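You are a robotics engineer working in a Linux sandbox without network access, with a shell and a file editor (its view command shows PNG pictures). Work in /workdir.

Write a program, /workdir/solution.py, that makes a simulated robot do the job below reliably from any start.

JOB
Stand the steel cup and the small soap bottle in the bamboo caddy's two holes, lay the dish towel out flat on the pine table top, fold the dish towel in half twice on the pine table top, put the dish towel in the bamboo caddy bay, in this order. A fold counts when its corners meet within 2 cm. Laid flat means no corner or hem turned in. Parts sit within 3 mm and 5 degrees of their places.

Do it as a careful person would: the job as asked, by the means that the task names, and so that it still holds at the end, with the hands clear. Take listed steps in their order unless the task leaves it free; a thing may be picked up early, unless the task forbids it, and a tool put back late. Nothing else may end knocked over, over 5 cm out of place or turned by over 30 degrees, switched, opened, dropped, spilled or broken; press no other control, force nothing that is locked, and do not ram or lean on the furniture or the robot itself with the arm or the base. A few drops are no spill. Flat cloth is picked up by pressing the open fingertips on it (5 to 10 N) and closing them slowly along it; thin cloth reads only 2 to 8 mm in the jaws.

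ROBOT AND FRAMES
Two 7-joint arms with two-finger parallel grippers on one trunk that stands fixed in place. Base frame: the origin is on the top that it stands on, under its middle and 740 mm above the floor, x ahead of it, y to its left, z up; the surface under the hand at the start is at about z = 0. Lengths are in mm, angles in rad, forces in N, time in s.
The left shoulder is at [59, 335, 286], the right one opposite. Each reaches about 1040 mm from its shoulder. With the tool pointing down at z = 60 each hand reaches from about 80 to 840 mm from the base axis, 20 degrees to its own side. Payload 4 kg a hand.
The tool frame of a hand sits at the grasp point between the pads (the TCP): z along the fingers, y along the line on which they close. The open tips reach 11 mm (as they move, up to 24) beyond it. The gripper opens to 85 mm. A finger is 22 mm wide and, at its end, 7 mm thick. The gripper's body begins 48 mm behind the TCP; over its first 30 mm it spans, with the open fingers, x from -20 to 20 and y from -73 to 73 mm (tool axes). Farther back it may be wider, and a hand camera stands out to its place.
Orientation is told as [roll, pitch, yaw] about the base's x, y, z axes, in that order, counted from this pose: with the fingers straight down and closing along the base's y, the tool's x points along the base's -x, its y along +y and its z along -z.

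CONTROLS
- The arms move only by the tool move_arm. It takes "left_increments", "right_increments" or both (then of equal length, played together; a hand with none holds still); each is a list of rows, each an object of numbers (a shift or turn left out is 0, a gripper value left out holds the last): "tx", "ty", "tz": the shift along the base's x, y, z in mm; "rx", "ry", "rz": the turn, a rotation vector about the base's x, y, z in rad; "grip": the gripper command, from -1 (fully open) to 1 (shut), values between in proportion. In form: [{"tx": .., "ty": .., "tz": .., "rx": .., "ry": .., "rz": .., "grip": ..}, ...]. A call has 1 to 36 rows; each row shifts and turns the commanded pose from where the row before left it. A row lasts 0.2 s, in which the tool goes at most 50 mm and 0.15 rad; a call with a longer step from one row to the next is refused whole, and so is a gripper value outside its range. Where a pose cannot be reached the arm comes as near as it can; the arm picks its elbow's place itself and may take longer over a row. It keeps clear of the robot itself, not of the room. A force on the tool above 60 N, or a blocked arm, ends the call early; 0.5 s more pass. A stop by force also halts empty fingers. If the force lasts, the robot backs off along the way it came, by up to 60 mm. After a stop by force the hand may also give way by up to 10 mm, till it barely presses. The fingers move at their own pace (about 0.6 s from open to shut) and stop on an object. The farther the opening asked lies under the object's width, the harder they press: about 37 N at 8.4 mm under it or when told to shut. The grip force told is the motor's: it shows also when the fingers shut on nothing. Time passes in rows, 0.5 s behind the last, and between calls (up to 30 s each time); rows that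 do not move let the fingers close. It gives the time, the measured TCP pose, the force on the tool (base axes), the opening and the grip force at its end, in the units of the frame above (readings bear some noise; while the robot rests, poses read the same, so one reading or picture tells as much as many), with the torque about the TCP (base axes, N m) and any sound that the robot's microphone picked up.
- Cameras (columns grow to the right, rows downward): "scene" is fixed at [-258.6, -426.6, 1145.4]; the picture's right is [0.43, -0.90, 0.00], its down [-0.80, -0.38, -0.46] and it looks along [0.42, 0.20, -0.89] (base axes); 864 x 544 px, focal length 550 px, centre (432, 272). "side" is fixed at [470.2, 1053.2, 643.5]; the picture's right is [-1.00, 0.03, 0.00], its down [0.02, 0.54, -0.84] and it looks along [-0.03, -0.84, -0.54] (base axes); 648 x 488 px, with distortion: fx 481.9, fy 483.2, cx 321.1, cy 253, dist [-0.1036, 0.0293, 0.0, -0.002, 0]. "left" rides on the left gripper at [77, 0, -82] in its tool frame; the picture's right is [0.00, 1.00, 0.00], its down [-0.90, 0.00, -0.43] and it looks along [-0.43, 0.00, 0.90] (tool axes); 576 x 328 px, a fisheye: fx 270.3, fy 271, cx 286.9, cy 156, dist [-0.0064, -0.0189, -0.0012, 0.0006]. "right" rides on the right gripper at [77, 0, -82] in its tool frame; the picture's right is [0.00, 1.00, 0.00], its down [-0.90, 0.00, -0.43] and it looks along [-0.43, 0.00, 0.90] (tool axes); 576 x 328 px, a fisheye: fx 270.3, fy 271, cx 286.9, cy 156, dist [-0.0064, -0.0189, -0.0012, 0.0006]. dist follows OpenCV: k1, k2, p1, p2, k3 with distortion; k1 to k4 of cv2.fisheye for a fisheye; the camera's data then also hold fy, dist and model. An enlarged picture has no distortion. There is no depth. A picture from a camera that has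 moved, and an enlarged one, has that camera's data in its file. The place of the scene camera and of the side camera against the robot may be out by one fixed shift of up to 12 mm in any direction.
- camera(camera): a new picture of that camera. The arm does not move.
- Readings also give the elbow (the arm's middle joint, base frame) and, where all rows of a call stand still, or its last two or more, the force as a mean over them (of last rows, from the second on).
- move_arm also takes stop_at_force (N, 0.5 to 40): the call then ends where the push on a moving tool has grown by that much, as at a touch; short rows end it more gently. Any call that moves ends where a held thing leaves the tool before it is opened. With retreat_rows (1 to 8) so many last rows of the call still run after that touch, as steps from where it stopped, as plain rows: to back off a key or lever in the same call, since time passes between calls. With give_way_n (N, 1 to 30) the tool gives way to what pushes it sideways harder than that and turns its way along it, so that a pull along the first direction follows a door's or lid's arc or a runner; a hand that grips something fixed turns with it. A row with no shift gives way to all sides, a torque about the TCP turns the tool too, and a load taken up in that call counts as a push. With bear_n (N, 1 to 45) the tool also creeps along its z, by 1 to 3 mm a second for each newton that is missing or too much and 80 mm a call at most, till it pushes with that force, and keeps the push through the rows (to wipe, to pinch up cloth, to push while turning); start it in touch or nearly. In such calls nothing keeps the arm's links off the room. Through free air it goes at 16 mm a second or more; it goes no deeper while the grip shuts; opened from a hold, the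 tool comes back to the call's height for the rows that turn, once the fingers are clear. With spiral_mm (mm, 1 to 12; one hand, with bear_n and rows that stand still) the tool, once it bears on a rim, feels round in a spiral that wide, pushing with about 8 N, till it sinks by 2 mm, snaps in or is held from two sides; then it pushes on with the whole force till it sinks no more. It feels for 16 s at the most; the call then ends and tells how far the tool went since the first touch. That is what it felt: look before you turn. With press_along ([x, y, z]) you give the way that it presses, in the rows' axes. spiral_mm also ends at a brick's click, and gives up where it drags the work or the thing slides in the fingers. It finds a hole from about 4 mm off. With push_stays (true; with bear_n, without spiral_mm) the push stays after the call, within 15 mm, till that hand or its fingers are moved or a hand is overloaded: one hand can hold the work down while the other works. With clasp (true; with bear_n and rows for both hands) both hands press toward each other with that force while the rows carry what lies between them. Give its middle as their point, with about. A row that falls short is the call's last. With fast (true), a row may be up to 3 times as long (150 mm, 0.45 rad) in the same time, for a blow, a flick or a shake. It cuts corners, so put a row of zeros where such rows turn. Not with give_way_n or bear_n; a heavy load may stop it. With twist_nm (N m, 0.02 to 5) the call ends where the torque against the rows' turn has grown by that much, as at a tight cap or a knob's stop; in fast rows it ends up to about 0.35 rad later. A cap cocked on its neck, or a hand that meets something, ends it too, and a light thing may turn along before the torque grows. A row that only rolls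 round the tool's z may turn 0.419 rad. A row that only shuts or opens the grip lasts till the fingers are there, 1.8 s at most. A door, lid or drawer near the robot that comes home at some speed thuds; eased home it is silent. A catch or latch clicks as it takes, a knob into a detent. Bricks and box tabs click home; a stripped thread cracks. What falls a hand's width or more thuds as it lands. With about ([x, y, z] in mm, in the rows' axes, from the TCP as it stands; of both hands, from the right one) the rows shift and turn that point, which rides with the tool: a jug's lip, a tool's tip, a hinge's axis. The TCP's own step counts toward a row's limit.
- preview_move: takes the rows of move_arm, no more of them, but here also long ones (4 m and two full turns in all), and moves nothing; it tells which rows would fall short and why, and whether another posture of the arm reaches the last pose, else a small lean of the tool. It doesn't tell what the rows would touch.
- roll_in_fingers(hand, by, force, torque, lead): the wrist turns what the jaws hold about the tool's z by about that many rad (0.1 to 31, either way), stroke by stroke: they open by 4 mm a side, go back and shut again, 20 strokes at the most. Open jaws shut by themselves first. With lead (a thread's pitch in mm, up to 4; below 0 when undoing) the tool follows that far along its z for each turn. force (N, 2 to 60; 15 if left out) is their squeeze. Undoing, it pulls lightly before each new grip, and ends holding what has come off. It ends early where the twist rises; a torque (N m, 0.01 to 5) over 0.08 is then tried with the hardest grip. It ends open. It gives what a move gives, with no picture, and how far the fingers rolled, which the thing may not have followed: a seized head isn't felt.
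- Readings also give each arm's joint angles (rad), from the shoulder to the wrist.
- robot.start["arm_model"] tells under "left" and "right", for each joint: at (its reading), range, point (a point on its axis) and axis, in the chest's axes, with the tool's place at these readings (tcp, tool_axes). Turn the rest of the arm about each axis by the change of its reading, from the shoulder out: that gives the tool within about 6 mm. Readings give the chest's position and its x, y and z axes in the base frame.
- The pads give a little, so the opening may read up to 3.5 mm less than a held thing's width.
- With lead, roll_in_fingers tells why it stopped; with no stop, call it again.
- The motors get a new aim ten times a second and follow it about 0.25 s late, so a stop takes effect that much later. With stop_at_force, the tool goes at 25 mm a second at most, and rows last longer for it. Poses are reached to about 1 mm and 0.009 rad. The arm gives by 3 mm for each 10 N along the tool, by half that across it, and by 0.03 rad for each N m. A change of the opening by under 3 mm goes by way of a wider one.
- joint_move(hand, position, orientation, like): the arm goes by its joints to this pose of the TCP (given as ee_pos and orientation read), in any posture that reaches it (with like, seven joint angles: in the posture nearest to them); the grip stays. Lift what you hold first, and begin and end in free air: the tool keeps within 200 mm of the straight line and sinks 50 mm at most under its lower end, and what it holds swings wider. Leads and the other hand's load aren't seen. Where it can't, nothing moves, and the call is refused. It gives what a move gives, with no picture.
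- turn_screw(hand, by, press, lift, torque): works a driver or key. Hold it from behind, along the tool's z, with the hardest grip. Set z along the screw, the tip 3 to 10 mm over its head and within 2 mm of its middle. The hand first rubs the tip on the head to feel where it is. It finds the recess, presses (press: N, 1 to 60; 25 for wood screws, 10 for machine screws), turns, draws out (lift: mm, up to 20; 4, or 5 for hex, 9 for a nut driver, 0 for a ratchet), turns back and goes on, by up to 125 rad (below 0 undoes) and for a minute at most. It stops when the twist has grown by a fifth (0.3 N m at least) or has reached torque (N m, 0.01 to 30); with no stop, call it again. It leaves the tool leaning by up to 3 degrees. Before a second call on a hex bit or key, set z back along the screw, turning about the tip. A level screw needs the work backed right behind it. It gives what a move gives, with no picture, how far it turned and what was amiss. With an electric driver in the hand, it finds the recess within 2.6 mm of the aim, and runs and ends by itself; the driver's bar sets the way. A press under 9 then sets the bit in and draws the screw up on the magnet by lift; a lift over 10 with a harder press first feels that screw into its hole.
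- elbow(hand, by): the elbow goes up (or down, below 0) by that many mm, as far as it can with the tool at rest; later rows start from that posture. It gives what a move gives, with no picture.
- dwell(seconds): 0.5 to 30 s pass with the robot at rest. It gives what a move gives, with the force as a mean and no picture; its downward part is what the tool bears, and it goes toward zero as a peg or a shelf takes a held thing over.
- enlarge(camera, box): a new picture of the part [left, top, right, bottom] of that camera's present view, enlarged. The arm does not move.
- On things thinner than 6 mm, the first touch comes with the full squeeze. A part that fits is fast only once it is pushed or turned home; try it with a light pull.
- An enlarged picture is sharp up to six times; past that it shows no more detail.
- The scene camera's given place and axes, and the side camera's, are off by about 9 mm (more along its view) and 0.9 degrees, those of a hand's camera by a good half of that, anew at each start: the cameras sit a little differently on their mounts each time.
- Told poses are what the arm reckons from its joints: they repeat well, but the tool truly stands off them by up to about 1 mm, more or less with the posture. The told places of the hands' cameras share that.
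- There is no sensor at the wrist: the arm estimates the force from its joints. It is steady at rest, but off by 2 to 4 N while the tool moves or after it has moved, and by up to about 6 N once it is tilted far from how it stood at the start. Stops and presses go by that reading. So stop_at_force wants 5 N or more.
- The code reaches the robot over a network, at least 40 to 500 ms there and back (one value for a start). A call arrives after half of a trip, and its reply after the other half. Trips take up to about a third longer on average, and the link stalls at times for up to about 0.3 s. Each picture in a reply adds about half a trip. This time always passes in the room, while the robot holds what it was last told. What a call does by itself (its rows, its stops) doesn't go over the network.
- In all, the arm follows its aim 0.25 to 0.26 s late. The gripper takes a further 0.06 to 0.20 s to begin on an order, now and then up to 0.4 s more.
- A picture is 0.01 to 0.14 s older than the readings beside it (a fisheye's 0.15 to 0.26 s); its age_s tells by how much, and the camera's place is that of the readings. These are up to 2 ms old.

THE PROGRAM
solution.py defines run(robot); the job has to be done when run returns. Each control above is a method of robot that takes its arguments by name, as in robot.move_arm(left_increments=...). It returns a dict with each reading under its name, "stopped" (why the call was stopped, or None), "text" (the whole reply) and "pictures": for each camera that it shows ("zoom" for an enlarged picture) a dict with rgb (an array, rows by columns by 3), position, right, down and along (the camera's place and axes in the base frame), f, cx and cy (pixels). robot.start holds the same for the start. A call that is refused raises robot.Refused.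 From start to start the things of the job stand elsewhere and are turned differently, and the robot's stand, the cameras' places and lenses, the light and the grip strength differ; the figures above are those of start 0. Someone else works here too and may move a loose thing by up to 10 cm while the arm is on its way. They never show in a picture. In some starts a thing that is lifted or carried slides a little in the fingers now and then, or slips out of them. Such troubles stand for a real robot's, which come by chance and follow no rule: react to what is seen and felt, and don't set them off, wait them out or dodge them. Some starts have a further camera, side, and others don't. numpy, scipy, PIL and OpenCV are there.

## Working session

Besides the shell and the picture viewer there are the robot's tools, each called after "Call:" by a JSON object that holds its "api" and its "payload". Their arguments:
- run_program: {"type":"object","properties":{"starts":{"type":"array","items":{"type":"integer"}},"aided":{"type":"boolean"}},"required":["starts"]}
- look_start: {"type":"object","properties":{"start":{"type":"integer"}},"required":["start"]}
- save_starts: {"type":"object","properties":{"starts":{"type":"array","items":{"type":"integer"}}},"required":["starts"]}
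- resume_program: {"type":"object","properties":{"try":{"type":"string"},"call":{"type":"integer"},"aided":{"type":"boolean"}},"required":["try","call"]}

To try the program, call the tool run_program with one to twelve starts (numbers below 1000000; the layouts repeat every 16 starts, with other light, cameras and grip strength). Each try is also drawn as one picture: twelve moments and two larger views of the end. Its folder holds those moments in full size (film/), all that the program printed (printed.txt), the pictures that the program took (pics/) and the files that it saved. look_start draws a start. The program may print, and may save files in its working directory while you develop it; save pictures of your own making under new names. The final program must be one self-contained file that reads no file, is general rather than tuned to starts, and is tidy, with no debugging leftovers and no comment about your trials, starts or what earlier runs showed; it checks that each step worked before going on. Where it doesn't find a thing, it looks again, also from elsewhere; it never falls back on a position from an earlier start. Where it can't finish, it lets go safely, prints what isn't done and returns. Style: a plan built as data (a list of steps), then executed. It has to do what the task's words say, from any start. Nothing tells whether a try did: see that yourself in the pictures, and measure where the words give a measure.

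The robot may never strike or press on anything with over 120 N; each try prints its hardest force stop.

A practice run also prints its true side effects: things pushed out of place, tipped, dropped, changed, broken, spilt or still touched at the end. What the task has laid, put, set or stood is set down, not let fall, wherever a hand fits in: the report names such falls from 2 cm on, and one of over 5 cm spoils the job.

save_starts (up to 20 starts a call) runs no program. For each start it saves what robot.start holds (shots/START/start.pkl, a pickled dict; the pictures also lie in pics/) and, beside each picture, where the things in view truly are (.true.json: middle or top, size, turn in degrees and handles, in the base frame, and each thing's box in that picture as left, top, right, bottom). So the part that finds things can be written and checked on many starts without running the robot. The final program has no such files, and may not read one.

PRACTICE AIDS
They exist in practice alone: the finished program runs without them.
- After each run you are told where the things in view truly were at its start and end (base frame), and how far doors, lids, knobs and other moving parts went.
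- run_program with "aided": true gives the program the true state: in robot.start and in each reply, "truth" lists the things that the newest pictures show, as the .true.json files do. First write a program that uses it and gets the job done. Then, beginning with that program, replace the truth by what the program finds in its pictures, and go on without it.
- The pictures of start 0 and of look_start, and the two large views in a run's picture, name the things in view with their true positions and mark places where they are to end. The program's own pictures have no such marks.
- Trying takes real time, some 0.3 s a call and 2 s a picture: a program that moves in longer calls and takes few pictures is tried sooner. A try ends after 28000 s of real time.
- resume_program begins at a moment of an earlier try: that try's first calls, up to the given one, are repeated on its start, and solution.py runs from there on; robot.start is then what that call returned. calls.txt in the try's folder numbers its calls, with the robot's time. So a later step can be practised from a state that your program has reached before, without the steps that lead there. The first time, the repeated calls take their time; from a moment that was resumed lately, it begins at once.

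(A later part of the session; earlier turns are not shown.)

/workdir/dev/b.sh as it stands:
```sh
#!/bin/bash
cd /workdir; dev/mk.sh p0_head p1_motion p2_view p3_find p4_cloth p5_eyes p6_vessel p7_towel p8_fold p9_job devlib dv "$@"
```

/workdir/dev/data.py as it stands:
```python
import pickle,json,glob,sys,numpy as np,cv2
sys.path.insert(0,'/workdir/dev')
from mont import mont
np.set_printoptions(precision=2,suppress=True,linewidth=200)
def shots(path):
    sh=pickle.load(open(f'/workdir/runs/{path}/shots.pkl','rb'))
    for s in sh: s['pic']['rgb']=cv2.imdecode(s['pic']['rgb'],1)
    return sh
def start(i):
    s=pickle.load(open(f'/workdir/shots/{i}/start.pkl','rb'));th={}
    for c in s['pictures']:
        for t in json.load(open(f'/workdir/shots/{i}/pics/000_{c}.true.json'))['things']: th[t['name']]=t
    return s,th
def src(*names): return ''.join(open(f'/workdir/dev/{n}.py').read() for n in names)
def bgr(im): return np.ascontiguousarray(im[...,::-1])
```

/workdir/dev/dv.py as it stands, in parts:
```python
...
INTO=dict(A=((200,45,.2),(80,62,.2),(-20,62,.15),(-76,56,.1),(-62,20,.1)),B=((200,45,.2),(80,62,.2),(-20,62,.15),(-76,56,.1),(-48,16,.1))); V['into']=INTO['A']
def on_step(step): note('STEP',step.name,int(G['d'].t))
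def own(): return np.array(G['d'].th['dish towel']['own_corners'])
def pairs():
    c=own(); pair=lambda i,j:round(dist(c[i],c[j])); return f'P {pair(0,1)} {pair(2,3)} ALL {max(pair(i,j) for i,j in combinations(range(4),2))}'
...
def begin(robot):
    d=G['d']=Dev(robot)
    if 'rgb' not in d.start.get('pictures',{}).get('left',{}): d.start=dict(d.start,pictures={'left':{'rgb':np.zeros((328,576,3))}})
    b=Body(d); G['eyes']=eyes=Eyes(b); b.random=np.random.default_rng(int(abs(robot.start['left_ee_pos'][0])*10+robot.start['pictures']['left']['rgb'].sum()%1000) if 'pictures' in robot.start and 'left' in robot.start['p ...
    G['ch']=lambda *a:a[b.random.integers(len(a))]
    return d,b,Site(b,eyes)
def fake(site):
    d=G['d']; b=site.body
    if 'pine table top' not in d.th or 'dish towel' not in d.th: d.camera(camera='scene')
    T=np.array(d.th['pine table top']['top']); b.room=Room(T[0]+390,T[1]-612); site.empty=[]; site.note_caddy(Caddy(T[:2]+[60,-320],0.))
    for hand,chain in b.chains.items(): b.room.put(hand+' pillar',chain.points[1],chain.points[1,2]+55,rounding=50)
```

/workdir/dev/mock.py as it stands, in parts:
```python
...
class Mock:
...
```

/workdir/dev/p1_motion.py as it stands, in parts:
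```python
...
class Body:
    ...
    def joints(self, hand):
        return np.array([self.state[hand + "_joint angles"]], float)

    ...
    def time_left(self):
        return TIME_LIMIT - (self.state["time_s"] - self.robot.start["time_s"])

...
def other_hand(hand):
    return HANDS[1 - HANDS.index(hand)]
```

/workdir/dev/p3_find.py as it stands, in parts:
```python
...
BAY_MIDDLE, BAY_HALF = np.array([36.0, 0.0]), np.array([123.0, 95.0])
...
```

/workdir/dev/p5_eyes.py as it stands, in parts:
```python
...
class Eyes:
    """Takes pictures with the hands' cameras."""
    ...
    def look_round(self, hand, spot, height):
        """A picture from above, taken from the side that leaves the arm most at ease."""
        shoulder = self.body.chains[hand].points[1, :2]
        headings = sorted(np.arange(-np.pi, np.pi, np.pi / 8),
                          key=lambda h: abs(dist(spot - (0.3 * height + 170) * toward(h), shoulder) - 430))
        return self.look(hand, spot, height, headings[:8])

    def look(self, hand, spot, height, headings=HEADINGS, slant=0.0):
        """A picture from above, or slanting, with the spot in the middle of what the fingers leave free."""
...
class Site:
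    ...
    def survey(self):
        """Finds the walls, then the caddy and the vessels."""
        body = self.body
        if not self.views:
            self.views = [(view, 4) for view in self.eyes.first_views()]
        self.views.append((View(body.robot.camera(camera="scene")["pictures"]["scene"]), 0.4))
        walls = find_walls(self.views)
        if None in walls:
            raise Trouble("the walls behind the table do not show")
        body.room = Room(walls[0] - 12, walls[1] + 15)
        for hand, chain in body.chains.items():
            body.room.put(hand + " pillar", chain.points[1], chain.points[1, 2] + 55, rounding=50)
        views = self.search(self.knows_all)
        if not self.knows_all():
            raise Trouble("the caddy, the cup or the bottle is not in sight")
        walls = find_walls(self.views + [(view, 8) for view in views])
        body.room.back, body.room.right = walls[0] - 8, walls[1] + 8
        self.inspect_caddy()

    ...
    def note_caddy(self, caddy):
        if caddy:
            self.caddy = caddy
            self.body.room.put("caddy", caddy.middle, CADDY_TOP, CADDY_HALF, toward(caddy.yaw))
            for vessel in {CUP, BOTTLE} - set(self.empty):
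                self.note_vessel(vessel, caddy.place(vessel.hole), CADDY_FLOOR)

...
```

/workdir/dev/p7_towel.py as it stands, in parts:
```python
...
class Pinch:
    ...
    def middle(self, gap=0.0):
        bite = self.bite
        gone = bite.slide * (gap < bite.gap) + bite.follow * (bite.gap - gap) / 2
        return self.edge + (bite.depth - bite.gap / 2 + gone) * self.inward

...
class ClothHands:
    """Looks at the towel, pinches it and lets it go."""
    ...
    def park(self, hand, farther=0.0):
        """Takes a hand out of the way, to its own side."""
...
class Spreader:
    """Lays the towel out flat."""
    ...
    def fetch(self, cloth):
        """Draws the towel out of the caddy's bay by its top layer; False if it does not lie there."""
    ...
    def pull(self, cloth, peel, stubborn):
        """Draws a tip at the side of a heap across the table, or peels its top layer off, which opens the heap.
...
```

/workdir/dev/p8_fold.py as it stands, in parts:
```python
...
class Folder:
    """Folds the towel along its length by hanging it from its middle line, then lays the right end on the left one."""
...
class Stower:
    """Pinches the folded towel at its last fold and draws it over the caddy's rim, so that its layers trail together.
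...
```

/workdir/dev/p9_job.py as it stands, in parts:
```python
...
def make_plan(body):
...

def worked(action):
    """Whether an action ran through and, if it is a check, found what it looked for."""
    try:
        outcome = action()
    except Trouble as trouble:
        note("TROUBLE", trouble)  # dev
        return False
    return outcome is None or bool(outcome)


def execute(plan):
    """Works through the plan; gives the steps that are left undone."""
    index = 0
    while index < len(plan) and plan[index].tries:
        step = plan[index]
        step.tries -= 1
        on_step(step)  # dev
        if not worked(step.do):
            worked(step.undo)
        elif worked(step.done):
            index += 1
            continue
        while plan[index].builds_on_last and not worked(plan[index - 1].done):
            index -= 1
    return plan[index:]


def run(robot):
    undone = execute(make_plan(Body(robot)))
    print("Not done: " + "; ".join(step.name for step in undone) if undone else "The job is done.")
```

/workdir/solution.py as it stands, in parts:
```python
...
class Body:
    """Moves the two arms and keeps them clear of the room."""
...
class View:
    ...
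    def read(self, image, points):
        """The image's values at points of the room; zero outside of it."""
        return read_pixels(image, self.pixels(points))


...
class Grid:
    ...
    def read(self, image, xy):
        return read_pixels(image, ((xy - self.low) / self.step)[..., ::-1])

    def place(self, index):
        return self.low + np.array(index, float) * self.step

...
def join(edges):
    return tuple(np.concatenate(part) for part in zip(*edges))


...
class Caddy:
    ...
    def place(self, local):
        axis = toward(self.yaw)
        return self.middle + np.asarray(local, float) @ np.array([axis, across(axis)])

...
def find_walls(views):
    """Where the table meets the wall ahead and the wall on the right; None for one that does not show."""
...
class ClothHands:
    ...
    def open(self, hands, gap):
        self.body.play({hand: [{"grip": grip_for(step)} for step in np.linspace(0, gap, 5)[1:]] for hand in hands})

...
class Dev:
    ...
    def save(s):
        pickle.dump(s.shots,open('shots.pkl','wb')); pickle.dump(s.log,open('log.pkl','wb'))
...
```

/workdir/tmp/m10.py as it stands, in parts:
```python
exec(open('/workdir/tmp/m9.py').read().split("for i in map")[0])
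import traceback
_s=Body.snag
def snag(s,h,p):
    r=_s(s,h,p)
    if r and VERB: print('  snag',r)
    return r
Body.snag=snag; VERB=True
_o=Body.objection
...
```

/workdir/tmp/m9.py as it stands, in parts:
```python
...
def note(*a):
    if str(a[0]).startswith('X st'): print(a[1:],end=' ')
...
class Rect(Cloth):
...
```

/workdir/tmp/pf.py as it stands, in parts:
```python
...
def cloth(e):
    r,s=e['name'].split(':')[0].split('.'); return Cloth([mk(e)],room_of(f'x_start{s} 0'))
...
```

```bash
cd /workdir && cat dev/p6_vessel.py dev/mock.py; cat tmp/m13.py; cat dev/e40.py
```

```text
# ---------------------------------------------------------------- standing the cup and the bottle in the caddy

LOW_CARRY, SWUNG_CARRY, HIGH_CARRY, HOVER = 58.0, 74.0, 140.0, 38.0
LEANS = (0.0, 0.3, -0.3, 0.6, 0.9, -0.6)


@dataclass
class Hold:
    """How the hand stands to an upright vessel."""
    vessel: Vessel
    heading: float
    lean: float

    def pose(self, xy, foot, gap=None):
        return Pose(at(xy, foot + self.vessel.grip_height), grip_frame(self.heading, self.lean), gap)

    def over(self, xy, foot=0.0, gap=None):
        return self.pose(xy, foot + self.vessel.height - self.vessel.grip_height + HOVER, gap)

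    def taking(self, xy, height=SWUNG_CARRY):
        return [self.over(xy, 0, FULL_GAP), self.pose(xy, 0), self.pose(xy, height, 0)]

    def placing(self, xy, height=SWUNG_CARRY):
        return [self.pose(xy, height, 0), self.pose(xy, CADDY_FLOOR),
                self.pose(xy, CADDY_FLOOR, 2 * self.vessel.radius + 16), self.over(xy, CADDY_FLOOR)]

    def load(self):
        """A ball round the vessel's lower part, in the tool's frame."""
        return np.r_[-(self.vessel.grip_height - 20) * grip_frame(0, self.lean)[2], self.vessel.radius + 7]


class Porter:
    """Stands the vessels in their holes."""

    def __init__(self, site):
        self.site, self.body, self.eyes, self.hand = site, site.body, site.eyes, "right"

    def merit(self, path):
        return self.body.best_posture(self.hand, path[:1], path[1:])[0]

    def holds(self, vessel, lean, path):
        """The few holds with which the arm has most room for a path, each with its merit."""
        holds = [Hold(vessel, heading, lean) for heading in np.arange(-np.pi, np.pi, np.pi / 12)]
        rated = [(self.merit(path(hold)), hold) for hold in holds]
        rated.sort(key=lambda entry: abs(entry[1].heading + 0.4) - min(entry[0], 18))
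        return [entry for entry in rated[:6] if entry[0] > 2]

    def arc(self, start, end, vessel):
        """A pose between two others, on an arc round the shoulder; None if the vessel would not pass there."""
        shoulder, between = self.body.chains[self.hand].points[1, :2], blend(start, end, 2)[0]
        radius = (dist(start.p[:2], shoulder) + dist(end.p[:2], shoulder)) / 2
        between.p[:2] = shoulder + radius * unit(between.p[:2] - shoulder)
        feet = np.array([[pose.p] for pose in densify([start, between, end], 15)])
        feet[..., 2] += vessel.radius - vessel.grip_height
        return between if self.body.room.clearance(feet, np.array([vessel.radius]), vessel.name).min() > 10 else None

    def plan(self, vessel, place, hole):
        """The holds at both ends and the level way between them; no way where the arm has to change its posture."""
        best = (0, None)
        for lean in LEANS:
            pairs = list(product(self.holds(vessel, lean, lambda hold: hold.taking(place)),
                                 self.holds(vessel, lean, lambda hold: hold.placing(hole))))
            pairs.sort(key=lambda pair: abs(pair[0][1].heading - pair[1][1].heading))
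            for (first_merit, first), (last_merit, last) in pairs[:8]:
                options = [(min(first_merit, last_merit, 18) / 2, (first, [], last))]
                for height in (LOW_CARRY, HIGH_CARRY):
                    taking, placing = first.taking(place, height), last.placing(hole, height)
                    between = self.arc(taking[-1], placing[0], vessel)
                    if between:
                        merit = self.merit([*taking, between, *placing])
                        options.append((merit, (first, [taking[-1], between, placing[0]], last)))
                        break
                best = max(best, *options, key=lambda option: option[0])
                if best[0] >= 12:
                    return best[1]
        if best[1] is None:
            raise Trouble(f"the {vessel.name} is out of reach")
        return best[1]

    def stand(self, vessel):
        """Takes a vessel to its hole."""
        site = self.site
        fallen = vessel not in site.places and site.locate(vessel)
        if fallen:
            self.stand_up(vessel, *fallen)
        place, hole = site.places[vessel], site.caddy.place(vessel.hole)
        self.body.target = vessel.name
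        first, way, last = self.plan(vessel, place, hole)
        with self.handling(first, place):
            self.grasp(first, place, [*way, *last.placing(hole)] if way else first.taking(place)[2:])
            self.lift(way[0].p[2] if way else vessel.grip_height + SWUNG_CARRY)
            self.check_grip(vessel)
            self.carry(way, last, hole)
            self.check_grip(vessel)
            self.insert(last, hole)

    def stand_up(self, vessel, middle, axis):
        """Picks a fallen vessel up by its upper end and stands it where it stood at first."""
        body, hand, home = self.body, self.hand, self.site.homes[vessel]
        grip = at(middle + (vessel.grip_height - 8 - vessel.height / 2) * axis, CUP.radius)

        def plans():
            for tilt, side, room in product((0.7, 0.45, 0.95, 0.2), (-1, 1), (30, 18)):
                down = Pose(grip, grip_frame(bearing(side * axis), -side * tilt), 2 * vessel.radius + room)
                holds = self.holds(vessel, side * (np.pi / 2 - tilt), lambda hold: hold.taking(home))
                if holds:
                    yield [down.shifted(110 * UP, down.gap), down], (), holds[0][1]

        plan = body.choose(hand, plans(), 8)
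        if not plan:
            raise Trouble(f"the fallen {vessel.name} is out of reach")
        (over, down), _, hold = plan
        note("stand_up", grip.round(), down.R[:, 2].round(2), down.gap, hold.lean)  # dev
        with self.handling(hold, home):
            body.reach(hand, [over, down])
            body.move({hand: [down.shifted(45 * UP)]}, stride=25)
            self.seize(vessel, down)
            self.lift(over.p[2])
            self.check_grip(vessel)
            self.carry([], hold, home)
            self.set_down(vessel)
        self.site.note_vessel(vessel, home)

    @contextmanager
    def handling(self, hold, place):
        """Ends with the fingers open and clear; after a trouble, what is still in them is first stood at the place."""
        body, hand, vessel = self.body, self.hand, hold.vessel
        try:
            yield
        except Trouble:
            if 6 < body.gap(hand) < 2 * vessel.radius + 4:
                if dist(body.pose(hand).p[:2], place) > 30:
                    self.lift(vessel.grip_height + SWUNG_CARRY + 20)
                    self.carry([], hold, place)
                self.set_down(vessel)
            raise
        finally:
            self.let_go(hold)

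    def check_grip(self, vessel):
        if abs(self.body.gap(self.hand) - 2 * vessel.radius + 1) > 4:
            raise Trouble(f"the {vessel.name} is not firmly in the fingers")

    def grasp(self, hold, place, later):
        """Grips the vessel after a close look at it."""
        body, hand, vessel = self.body, self.hand, hold.vessel
        body.reach(hand, [hold.over(place, 0, FULL_GAP)], [hold.pose(place, 0), *later])
        seen = fit_vessel(self.eyes.picture(hand), vessel, place, 24)
        self.site.note_vessel(vessel, seen)
        if seen is None or dist(seen, place) > 9:
            raise Trouble(f"the {vessel.name} has moved")
        body.move({hand: [hold.over(seen)]})
        try:
            self.seize(vessel, hold.pose(seen, 0))
        finally:
            self.site.note_vessel(vessel, None)

    def seize(self, vessel, pose):
        if self.body.move({self.hand: [pose]}, stride=10, stop_at_force=8):
            raise Trouble(f"the hand met something on its way down to the {vessel.name}")
        self.body.set_gap([self.hand], 0)
        self.check_grip(vessel)

    def lift(self, z):
        self.body.move({self.hand: [self.body.pose(self.hand).at_height(z)]}, stride=20, rest=1)

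    def carry(self, way, hold, goal):
        """Brings the lifted vessel over the goal, along the level way if there is one."""
        body, hand = self.body, self.hand
        if way:
            body.move({hand: way[1:]}, stride=30)
        else:
            body.chains[hand].load = hold.load()
            body.reach(hand, [hold.pose(goal, SWUNG_CARRY)], [hold.pose(goal, LOW_CARRY)])
            body.chains[hand].load = NO_LOAD
        body.move({hand: [hold.pose(goal, LOW_CARRY)]}, stride=25, rest=1)

    def set_down(self, vessel):
        lowest = self.body.pose(self.hand).at_height(vessel.grip_height - 25)
        self.body.move({self.hand: [lowest]}, stride=5, stop_at_force=6)

    def insert(self, hold, hole):
        """Lowers the vessel till it touches, and feels for the hole if it stands on the rim."""
        body, hand = self.body, self.hand

        def on_rim():
            return body.pose(hand).p[2] - hold.vessel.grip_height > CADDY_TOP - 12

        body.move({hand: [hold.pose(hole, -4)]}, stride=5, stop_at_force=6)
        if on_rim():
            body.play({hand: [STILL] * 3}, bear_n=8, spiral_mm=7, press_along=[0, 0, -1])
            body.move({hand: [body.pose(hand).at_height(hold.vessel.grip_height - 4)]}, stride=5, stop_at_force=6)
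        if on_rim():
            raise Trouble(f"the {hold.vessel.name} does not go into its hole")

    def let_go(self, hold):
        """Opens the fingers and lifts them clear of the vessel."""
        body, hand = self.body, self.hand
        body.chains[hand].load = NO_LOAD
        if body.gap(hand) < 2 * hold.vessel.radius + 10:
            body.set_gap([hand], 2 * hold.vessel.radius + 16)
        here = body.pose(hand)
        body.move({hand: [here.at_height(max(here.p[2], hold.over(here.p, CADDY_FLOOR).p[2]))]}, stride=20)
        body.set_gap([hand], FULL_GAP)
        body.target = None
import sys; sys.path.insert(0,'/workdir/dev')
from data import *
exec(open('/workdir/solution.py').read())
class Mock:
    class Refused(Exception): pass
    def __init__(s,i):
        s.start,s.th=start(i); s.start=dict(s.start,truth=list(s.th.values())); s.s={k:v for k,v in s.start.items() if k not in('pictures',)}; s.t=0; s.swings=0
        s.ch={h:Chain(s.start['arm_model'][h],np.array(s.start['chest position'])) for h in HANDS}
        for h in HANDS: s.put(h,np.array([s.s[h+'_joint angles']]))
    def put(s,h,q):
        _,_,p,R=s.ch[h].forward(q); s.s[h+'_joint angles']=q[0].tolist(); s.s[h+'_ee_pos']=p[0].tolist(); s.s[h+'_orientation']=Rotation.from_matrix(R[0]@np.diag([-1.,1,-1])).as_euler('xyz').tolist()
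    def out(s,stopped=None): s.s['stopped']=stopped; s.s['time_s']=round(s.t,1); return dict(s.s)
    def move_arm(s,**kw):
        st=None
        for h in HANDS:
            rows=kw.get(h+'_increments') or []; assert len(rows)<=36; q=np.array([s.s[h+'_joint angles']]); _,_,p,R=s.ch[h].forward(q); p,R=p[0],R[0]
            for r in rows:
                d=np.array([r.get(k,0) for k in('tx','ty','tz','rx','ry','rz')]); assert np.linalg.norm(d[:3])<=50*(3 if kw.get('fast') else 1) and np.linalg.norm(d[3:])<=.15*(3 if kw.get('fast') else 1),d
                p=p+d[:3]; R=turn(d[3:])@R; q,_=s.ch[h].solve(q,Pose(p,R),3)
                if 'grip' in r: s.s[h+'_finger_gap']=max((1-r['grip'])/2*85,2.0)
                if kw.get('stop_at_force') and p[2]+tip_reach(s.s[h+'_finger_gap'])*R[2,2]-8*abs(R[2,0])-(s.s[h+'_finger_gap']/2+5)*abs(R[2,1])<0: st='force'; break
            s.put(h,q)
        s.t+=0.2*max(len(kw.get(h+'_increments') or []) for h in HANDS)+0.8
        return s.out(st)
    def joint_move(s,hand,position,orientation,like): s.put(hand,np.array([like])); s.t+=4; s.swings+=1; return s.out()
    def enlarge(s,**kw): return dict(pictures={'zoom':dict(rgb=np.zeros((4,4,3),np.uint8),f=1,cx=0,cy=0,position=[0,0,0],right=[1,0,0],down=[0,1,0],along=[0,0,1])})
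    camera=enlarge
def why(b,hand,path,later=()):
    ch=b.chains[hand]; q=ch.postures(path[0])
    if not len(q): print('  no posture'); return
    m=b.rate(hand,q,path,later); k=np.argmax(m); poses=densify([*path,*later]); tr,miss=ch.follow(q[k:k+1],poses); tr=tr[:,0]; g=b.gaps(hand,poses)
    mid,r=ch.balls(tr,g); per_=b.room.clearance(mid,r,b.target); room=per_.min(1); i=np.argmin(room); P_,_,tc_,_=ch.forward(tr); os_=(SIDES[hand]*P_[:,3,1]-np.minimum(SIDES[hand]*tc_[:,1]-120,190)).min()
    per=per_[i]
    sl=ch.slack(tr); j=np.argmin(sl); jj=np.argmin(np.minimum(tr[j]-ch.low,ch.high-tr[j])-JOINT_MARGINS)
    print(f'  {hand} merit {m[k]:.0f} miss {miss[0]:.1f} room {room[i]:.0f} at {poses[i].p.round()} ball {np.argmin(per)} {mid[i,np.argmin(per)].round()} slack {600*sl[j]:.0f} j{jj+1} at {poses[j].p.round()} own {os_:.0f} mast {ball_gap(mid,r,MAST_BALLS[:,:3],MAST_BALLS[:,3]).min()-10:.0f} other {ball_gap(mid,r,*b.balls(other_hand(hand)))[:len(densify(path))].min()-10:.0f} q0 {q[k].round(1)}')
_choose=Body.choose
def choose(s,hand,plans,enough=20.):
    plans=list(plans); p=_choose(s,hand,plans,enough)
    if p is None:
        ms=[s.best_posture(hand,*pl[:2])[0] for pl in plans]; print()
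        for k in np.argsort(ms)[::-1][:2]: why(s,hand,*plans[k][:2])
    return p
Body.choose=choose
_obj=Body.objection
def objection(s,poses):
    r=_obj(s,poses)
    if r=='the arms would meet':
        B={h:s.balls(h) for h in HANDS}
        for h,way in poses.items(): B[h]=s.chains[h].balls(s.chains[h].follow(s.joints(h),way)[0][:,0],s.gaps(h,way))
        L,R=np.broadcast_arrays(B['left'][0],B['right'][0]); D=np.linalg.norm(L[:,:,None]-R[:,None],axis=-1)-B['left'][1][:,None]-B['right'][1]; k,i,j=np.unravel_index(D.argmin(),D.shape)
        print('\n  meet',k,'of',len(D),i,j,L[k,i].round(),R[k,j].round(),D.min().round(),D[0].min().round())
    return r
Body.objection=objection
exec(open('/workdir/tmp/m9.py').read().split('for i,sg in')[0])
for i in map(int,sys.argv[1:]):
  for key in 'A':
    m=Mock(i); d,b,site=begin(m); fake(site); t=ClothHands(site); H=t.home; Cloth=lambda *a:None; site.inspect_caddy=lambda:site.eyes.look_round('right',site.caddy.place((-110,0)),280); Eyes.picture=lambda s,h:None
    site.empty=[]; site.note_caddy(site.caddy); P=site.caddy.place(BAY_MIDDLE); V['into']=INTO[key]
    def at_(lo,hi,ax):
        def sv():
            t.cloth=Rect(b.room,lo,hi,ax); sp=t.cloth.middle(); h="left" if sp[1]>H[1]-170 else 'right'; t.park(other_hand(h)); t.eyes.look(h,sp,410); return t.cloth
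        t.survey=sv
    W=Stower(t); S=Spreader(t); print('layout',i,key,H,end=' ')
    for name,f,lo,hi,ax in (('stow',W.stow,H+[125,0],H+[275,210],0),('peel',lambda:S.pull(t.survey(),True),H+[125,0],H+[275,210],0)):
        at_(lo,hi,ax); t0=m.t; s0=m.swings; c0=time.time()
        try: r=f(); print(name,round(m.t-t0),m.swings-s0,f'cpu{time.time()-c0:.0f}',end=' | ',flush=True)
        except Trouble as e: print(name,"TROUBLE",e); break
    print()

    for pos,ax in ((site.caddy.middle+[-30,-170],toward(.6)),(site.caddy.middle+[-250,20],toward(1.5)),(site.caddy.middle+[100,180],toward(3))):
        site.homes[CUP]=site.caddy.middle+[50,-190]; site.empty=[CUP,BOTTLE]; b.room.things.pop(CUP.name,0); b.room.things.pop(BOTTLE.name,0); po=Porter(site); po.check_grip=lambda v:None; t0=m.t; c0=time.time(); po.set_down=lambda v:None
        try: po.stand_up(CUP,pos,ax); print('   up',round(m.t-t0),f'cpu{time.time()-c0:.0f}',end='')
        except Trouble as e: print('   up',e,end='')
    print()
class Over(BaseException): pass
CAP=640
BITES=dict(a=(Bite(50,58,8,1),9),b=(Bite(36,46,8,1),9),c=(Bite(50,58,11,1),14),d=(Bite(62,72,9,1),12),e=(Bite(36,48,12,1),14))
def limit(t):
    d=G['d']; t._s=t.survey
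    def survey(*a):
        if d.t>CAP: raise Over
        return t._s(*a)
    t.survey=survey
def pick():
    k=G['ch'](*BITES); V.update(bite3=BITES[k][0],bear3=BITES[k][1]); return k
def trial(hands):
    hand='right'; b=hands.body; cloth=hands.survey(); k=pick(); watch('before',cloth)
    middle,_,_,out=cloth.box(); hands.park('left',130)
    def path(p): return [p.closing(0,25).shifted(at(12*out,0),0),p.closing(0,60).shifted(at(45*out,0),0),p.closing(0,30).shifted(at(60*out,0),0),p.closing(0,10).shifted(at(66*out,0),0)]
    plan=hands.plan(hand,((p,path(p)) for p in pinches(hand,cloth.edge_at(middle,out),-out,V['bite3'],SQUARE)))
    if not plan: raise Trouble('no trial plan')
    hands.set_on(*plan,doubting=False); hands.close(plan[0],force=V['bear3']); note('variant',k); watch('under',hand)
    b.move({hand:path(plan[0])},stride=12,rest=1); watch('rim',hand)
    hands.spot=middle+60*out
    hands.release([hand],[hand],(V['bite3'].depth+10)*out,11); watch('after',hands.survey())
def topple(porter,vessel):
    b,site,hand=porter.body,porter.site,'right'; rnd=b.random
    place=site.places[vessel]; b.target=vessel.name
    hold=porter.holds(vessel,0.,lambda h:h.taking(place))[0][1]
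    with porter.handling(hold,place):
        porter.grasp(hold,place,hold.taking(place)[2:]); porter.lift(vessel.grip_height+30)
        P=b.pose(hand); s=G['ch'](1,-1)
        b.move_somehow([{hand:[[Pose(P.p,P.R@turn([0,a*t,0]))] for a in (.9,.7) for t in (s,-s)]}]); b.set_gap([hand],85); b.call('dwell',seconds=2)
def truth(tag):
    G['d'].camera(camera='scene'); note(tag,int(G['d'].t),[(G['d'].th[n]['centre'],G['d'].th[n].get('tilt'),G['d'].th[n].get('yaw')) for n in('steel brush cup','small soap bottle')])
def vessel_tests(d,b,site):
    porter=Porter(site); worked(site.survey) or worked(site.survey)
    for n in range(20):
        vessel=(CUP,CUP,BOTTLE)[n%3]
        if d.t>CAP-90: return
        if vessel in site.places: worked(lambda:topple(porter,vessel)); truth('TOPPLED '+vessel.name)
        for k in range(3):
            def up():
                fallen=site.locate(vessel); note('located',fallen and np.round(np.r_[fallen],2),int(d.t))
                if fallen: porter.stand_up(vessel,*fallen)
            if vessel not in site.places and d.t<CAP-40: worked(up); truth('UP')
        if vessel not in site.places: return
        v=fit_vessel(site.eyes.look_round('right',site.places[vessel],300),vessel,site.places[vessel],24); note('seen',v); site.note_vessel(vessel,v)
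def run(robot):
    d,b,site=begin(robot); ch=G['ch']
    try:
        if int(robot.start['pictures']['left']['rgb'].sum())%4==0: note('VESSELS'); return vessel_tests(d,b,site)
        fake(site); hands=ClothHands(site); limit(hands); spreader,folder,stower=Spreader(hands),Folder(hands),Stower(hands); site.inspect_caddy=lambda:None; V.update(keep=False)
        while True:
            try:
                spreader.spread(); V.update(drift=ch(0,.12,-.12),over2=8,bear2=ch(7,11)); note('drift',V['drift'],'bear2',V['bear2'])
                folder.once(); folder.meets(strip_misfit); c=own()
                if max(dist(c[0],c[1]),dist(c[2],c[3]))>35: continue
                folder.twice(); folder.meets(packet_misfit)
                for n in range(3):
                    if ALL()>50 or not fills(hands.survey(),210,155,40) or hands.cloth.middle()[1]<site.caddy.middle[1]+290: break
                    trial(hands)
                if ALL()<60:
                    watch('before',hands.survey()); k=pick(); i=ch('A','B'); V['into']=INTO[i]; note('variant',k,i); stower.stow(); stower.lies_in_bay()
            except Trouble as t: note('TROUBLE',t); worked(hands.let_go)
    except Over: note('END')
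    finally: d.save()
```

```bash
cd /workdir && cp dev/p9_job.py dev/p9_v1.py && python - <<'E'
import re
p='dev/p9_job.py'; s=open(p).read()
a=s.index('def worked(action):')
s=s[:a]+'''def worked(action):
    """Whether an action ran through and, if it is a check, found what it looked for."""
    try:
        outcome = action()
    except Exception as trouble:
        note("TROUBLE", repr(trouble), "" if isinstance(trouble, Trouble) else __import__("traceback").format_exc())  # dev
        print(f"  {trouble}")
        return False
    return outcome is None or bool(outcome)


def execute(plan, time_left):
    """Works through the plan, trying steps again while there is time; gives the steps that are left undone."""
    index = 0
    while index < len(plan) and plan[index].tries:
        step = plan[index]
        step.tries -= 1
        on_step(step)  # dev
        print(step.name)
        if not worked(step.do):
            worked(step.undo)
        elif worked(step.done):
            index += 1
            continue
        if time_left() < 0:
            break
        while plan[index].builds_on_last and not worked(plan[index - 1].done):
            index -= 1
    return plan[index:]


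def run(robot):
    body = Body(robot)
    undone = execute(make_plan(body), body.time_left)
    print("Not done: " + "; ".join(step.name for step in undone) if undone else "The job is done.")
'''
open(p,'w').write(s)
p='dev/p5_eyes.py'; s=open(p).read()
old='''        walls = find_walls(self.views + [(view, 8) for view in views])
        body.room.back, body.room.right = walls[0] - 8, walls[1] + 8
'''
assert old in s
p='dev/dv.py'; s=open(p).read()
s='G={}\n'+s[s.index('def on_step'):]
open(p,'w').write(s)
E
cat > dev/e43.py <<'E'
class Over(BaseException): pass
CAP=600
TIME_LIMIT=1e4
def print(*a): pass
def limit(t):
    d=G['d']; t._s=t.survey
    def survey(*a):
        if d.t>CAP: raise Over
        return t._s(*a)
    t.survey=survey
def run(robot):
    d,b,site=begin(robot)
    try:
        plan=make_plan(b); site=G['site']; fake(site); hands=G['hands']; limit(hands)
        def ic(): site.eyes.look_round('right',site.caddy.place((-110,0)),280)
        site.inspect_caddy=lambda:None
        while True:
            left=execute(plan[3:],b.time_left); note('RESULT',[s.name for s in left],int(d.t),pairs())
            if d.t>CAP-150: break
            hands.rounds=0
            for s in plan: s.tries=3 if 'corners' in s.name else 10
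    except Over: note('END')
    finally: d.save()
E
sed -n 1,60p tmp/m9.py; dev/b.sh e43 && python -m pyflakes solution.py 2>/dev/null | head
```

```text
exec(open('/workdir/dev/mock.py').read())
def note(*a):
    if str(a[0]).startswith('X st'): print(a[1:],end=' ')
def watch(*a): pass
class Rect(Cloth):
    def __init__(s,room,lo,hi,ax):
        s.grid=g=Grid((60,room.right),(room.back+12,room.right+1260),1.5); s.mask=((g.xy>lo)&(g.xy<hi)).all(-1); s.cover=s.mask.astype(np.float32); s.area=s.mask.sum()*2.25; s.share=s.area/411/291
        s.white=s.cover*(np.abs((g.xy[...,ax]-lo[ax]-34+29.5)%59-29.5)<7).astype(np.float32); s.seen=np.ones_like(s.cover)
    def shift_to(s,*a,**k): return np.zeros(2)
_C=Cloth
for i,sg in product(map(int,sys.argv[1:]),(-1,1)):
    m=Mock(i); d,b,site=begin(m); fake(site); t=ClothHands(site); H=t.home; Cloth=lambda *a:None; site.inspect_caddy=lambda:site.eyes.look_round('right',site.caddy.place((-110,0)),280); Eyes.picture=lambda s,h:None
    site.empty=[]; site.note_caddy(site.caddy)
    def at_(lo,hi,ax):
        def sv():
            t.cloth=Rect(b.room,lo,hi,ax); sp=t.cloth.middle(); t.park('right'); t.eyes.look('left',sp,410); return t.cloth
        t.survey=sv
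    F=Folder(t); W=Stower(t); print('layout',i,sg,H,end=' '); V['face']=sg
    for name,f,lo,hi,ax in (('2',F.twice,H+[125,-205],H+[275,205],0),('stow',W.stow,H+[125,0],H+[275,210],0)):
        at_(lo,hi,ax); t0=m.t; s0=m.swings; c0=time.time()
        try: r=f(); print(name,round(m.t-t0),m.swings-s0,f'cpu{time.time()-c0:.0f}',end=' | ',flush=True)
        except Trouble as e: print(name,"TROUBLE",e); break
    print()
built
```

```bash
cd /workdir && cat > tmp/m14.py <<'E'
exec(open('/workdir/tmp/m9.py').read().split('for i,sg in')[0])
import builtins; print=builtins.print
BOTH_LAYERS=(0,10)
for i in map(int,sys.argv[1:]):
    m=Mock(i); d,b,site=begin(m); fake(site); t=ClothHands(site); H=t.home; Cloth=lambda *a:None; site.inspect_caddy=lambda:site.eyes.look_round('right',site.caddy.place((-110,0)),280); Eyes.picture=lambda s,h:None
    site.empty=[]; site.note_caddy(site.caddy); P=site.caddy.place(BAY_MIDDLE)
    def at_(*boxes):
        boxes=list(boxes)
        def sv():
            t.cloth=Rect(b.room,*(boxes.pop(0) if len(boxes)>1 else boxes[0])); sp=t.cloth.middle(); h="left" if sp[1]>H[1]-170 else 'right'; t.park(other_hand(h)); t.eyes.look(h,sp,410); return t.cloth
        t.survey=sv
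    F=Folder(t); W=Stower(t); S=Spreader(t); print('layout',i,H,end=' ')
    Rect.lag=lambda s,c:16.
    strip=(H+[125,-205],H+[275,205],0); pk=(H+[125,0],H+[275,210],0); bay=(P+[-76,-85],P+[76,110],0)
    for name,f,boxes in (('2',F.twice,(strip,pk)),('stow',W.stow,(pk,)),('smooth',W.smooth,(bay,)),('fetch',lambda:S.fetch(t.survey()),(bay,)),('peel',lambda:S.pull(t.survey(),True,False),(pk,)),('high',lambda:S.pull(t.survey(),True,True),(pk,))):
        at_(*boxes); t0=m.t; s0=m.swings; c0=time.time()
        try: r=f(); print(name,round(m.t-t0),m.swings-s0,f'cpu{time.time()-c0:.0f}',end=' | ',flush=True)
        except Trouble as e: print(name,"TROUBLE",e); break
    print()
E
(timeout 500 python tmp/m14.py 0 4 7 9 > tmp/o1.txt 2>&1 &) ; timeout 500 python tmp/m14.py 1 12 14 > tmp/o2.txt 2>&1; sleep 20; cat tmp/o1.txt tmp/o2.txt
```

```text
layout 0 [320.   23.5] 2 74 9 cpu2 | stow 52 3 cpu1 | smooth 18 2 cpu0 | fetch 28 1 cpu0 | peel 41 3 cpu1 | high 37 2 cpu0 | 
layout 4 [317.  123.5] 2 88 12 cpu2 | stow 42 2 cpu3 | smooth 37 7 cpu0 | fetch 29 1 cpu1 | peel 36 2 cpu1 | high 36 2 cpu1 | 
layout 7 [267.   23.5] 2 77 10 cpu3 | stow 49 4 cpu4 | smooth 29 5 cpu1 | fetch 42 5 cpu3 | peel 29 0 cpu1 | high 36 2 cpu1 | 
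layout 9 [317.   0.] 2 74 10 cpu1 | stow 49 3 cpu1 | smooth 25 4 cpu1 | fetch 32 2 cpu1 | peel 44 4 cpu1 | high 51 6 cpu1 | 
layout 1 [320.   0.] 2 41 0 cpu1 | stow 58 6 cpu1 | smooth 19 2 cpu0 | fetch 29 1 cpu0 | peel 40 3 cpu1 | high 37 2 cpu0 | 
layout 12 [320.  123.5] 2 77 10 cpu2 | stow 43 2 cpu0 | smooth 11 0 cpu0 | fetch 28 1 cpu1 | peel 31 0 cpu0 | high 37 2 cpu0 | 
layout 14 [320.   73.5] 2 62 5 cpu1 | stow 42 0 cpu1 | smooth 14 1 cpu0 | fetch 32 2 cpu0 | peel 37 2 cpu0 | high 37 2 cpu0 | 
```

```bash
cd /workdir && cat > tmp/m15.py <<'E'
src=open('/workdir/tmp/m14.py').read()
src=src.replace("for i in map","""import traceback
_sw=Body.swing
def sw(s,hand,goal):
    n=s.robot.r.swings; q=s.joints(hand)[0]; _sw(s,hand,goal); print('\\n   swing',hand,s.robot.r.swings-n,[f.name for f in traceback.extract_stack()[-6:-1]],q.round(1),goal.round(1),end='')
Body.swing=sw
for i in map""").replace(",('fetch',lambda:S.fetch(t.survey()),(bay,)),('peel',lambda:S.pull(t.survey(),True,False),(pk,)),('high',lambda:S.pull(t.survey(),True,True),(pk,))","")
exec(src)
E
python tmp/m15.py 0 4 9
```

```text
layout 0 [320.   23.5] 
   swing right 1 ['twice', 'sv', 'park', 'go_to_any', 'reach'] [ 2.5 -0.7  1.4  1.7  0.7  1.6  2. ] [ 2.3 -0.8  1.7  2.   1.   1.1  0.9]
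   swing left 2 ['twice', 'sv', 'look', 'go_to_any', 'reach'] [-0.1  0.4 -0.7  1.6  0.3  1.2  2.4] [ 0.4  0.2 -0.8  1.8  0.6  1.1 -1.5]
   swing left 2 ['<module>', '<module>', 'twice', 'set_on', 'reach'] [ 0.4  0.2 -0.8  1.8  0.6  1.1 -1.5] [ 0.6  1.2 -0.8  0.7  0.8  1.5 -1.1]
   swing left 2 ['twice', 'sv', 'look', 'go_to_any', 'reach'] [ 0.   0.8 -0.7  1.6  0.9  1.3 -1.1] [-0.1 -0.1 -0.8  2.1  0.2  0.8 -0.8]
   swing left 2 ['<module>', '<module>', 'twice', 'smooth', 'reach'] [-0.1 -0.1 -0.9  2.   0.3  0.9 -1. ] [-0.3  0.9 -1.1  1.8  0.9  1.1 -1.2]2 74 9 cpu2 | 
   swing right 1 ['<lambda>', 'look_round', 'look', 'go_to_any', 'reach'] [ 2.1 -0.7  1.8  1.9  0.9  1.   0.4] [ 2.8 -1.   1.7  1.7  0.8  1.7  2.7]
   swing right 2 ['<module>', '<module>', 'stow', 'set_on', 'reach'] [ 2.2 -0.4  1.8  2.2  0.6  0.7  1.2] [ 1.   0.6  0.6  1.8 -0.7  0.6 -0.1]stow 52 3 cpu1 | 
   swing right 2 ['<module>', '<module>', 'smooth', 'smooth', 'reach'] [-0.  -0.5  0.   2.3 -0.   0.9  0. ] [-0.7  0.8 -1.2  2.1  1.   1.  -1.1]smooth 18 2 cpu0 | 
layout 4 [317.  123.5] 
   swing right 1 ['twice', 'sv', 'park', 'go_to_any', 'reach'] [ 0.6  0.5 -0.1  1.5  0.1  1.2  2.5] [ 1.1  0.4  1.   2.  -0.4  0.8  2.1]
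   swing left 4 ['<module>', '<module>', 'twice', 'set_on', 'reach'] [ 2.1 -0.7  1.7  1.6  0.4  1.3  1.1] [ 0.4  1.  -0.9  1.1  0.8  1.4 -1.2]
   swing left 4 ['twice', 'sv', 'look', 'go_to_any', 'reach'] [-0.2  0.8 -0.8  1.7  1.   1.3 -1. ] [ 0.3 -0.2 -0.1  2.2  0.2  0.8 -0.5]
   swing left 3 ['<module>', '<module>', 'twice', 'smooth', 'reach'] [ 0.3 -0.2 -0.2  2.2  0.2  0.8 -0.6] [-0.6  0.9 -1.2  1.9  1.   1.1 -1.1]2 88 12 cpu2 | 
   swing right 2 ['<module>', '<module>', 'stow', 'set_on', 'reach'] [ 0.8  0.2  0.9  2.2 -0.3  1.   2.7] [ 0.8  1.1  0.7  1.  -1.   1.5 -0.5]stow 42 2 cpu3 | 
   swing right 5 ['smooth', 'sv', 'look', 'go_to_any', 'reach'] [ 0.5  0.8  0.8  1.7 -0.6  1.2  0.6] [-0.5 -0.8 -0.4  2.3 -0.4  1.2  0.3]
   swing right 2 ['<module>', '<module>', 'smooth', 'smooth', 'reach'] [-0.6 -0.8 -0.5  2.3 -0.4  1.2  0.2] [ 1.2  0.5  1.   2.2 -0.7  0.7  0.4]smooth 37 7 cpu0 | 
layout 9 [317.   0.] 
   swing left 2 ['twice', 'sv', 'look', 'go_to_any', 'reach'] [ 0.6  0.7 -0.2  0.7  0.1  1.7  2.5] [ 1.1  0.2  0.   1.8  0.5  1.  -1.3]
   swing left 2 ['<module>', '<module>', 'twice', 'set_on', 'reach'] [ 1.1  0.2  0.   1.8  0.5  1.  -1.3] [ 0.7  1.2 -0.9  0.5  0.9  1.6 -1.1]
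   swing left 4 ['twice', 'sv', 'look', 'go_to_any', 'reach'] [ 0.   0.9 -0.8  1.6  0.9  1.4 -1.2] [ 0.9 -0.   0.1  2.   0.4  0.9 -1.1]
   swing left 2 ['<module>', '<module>', 'twice', 'smooth', 'reach'] [ 1.  -0.   0.   2.   0.4  0.9 -1.2] [-0.2  0.9 -1.1  1.8  0.9  1.1 -1.2]2 74 10 cpu1 | 
   swing right 3 ['<module>', '<module>', 'stow', 'set_on', 'reach'] [-0.8  0.3 -0.5  2.1  0.3  1.  -2.7] [-0.   1.  -1.1  1.5  0.8  1.  -1.1]stow 49 3 cpu1 | 
   swing right 2 ['smooth', 'sv', 'look', 'go_to_any', 'reach'] [-1.4  1.  -1.2  1.9  0.9  1.1 -0.2] [-0.6 -0.4  0.5  2.2 -0.2  1.1  1.2]
   swing right 2 ['<module>', '<module>', 'smooth', 'smooth', 'reach'] [-0.6 -0.4  0.4  2.2 -0.2  1.   1.1] [-1.2  0.6 -1.1  2.2  0.8  0.8 -0.5]smooth 25 4 cpu1 | 
```

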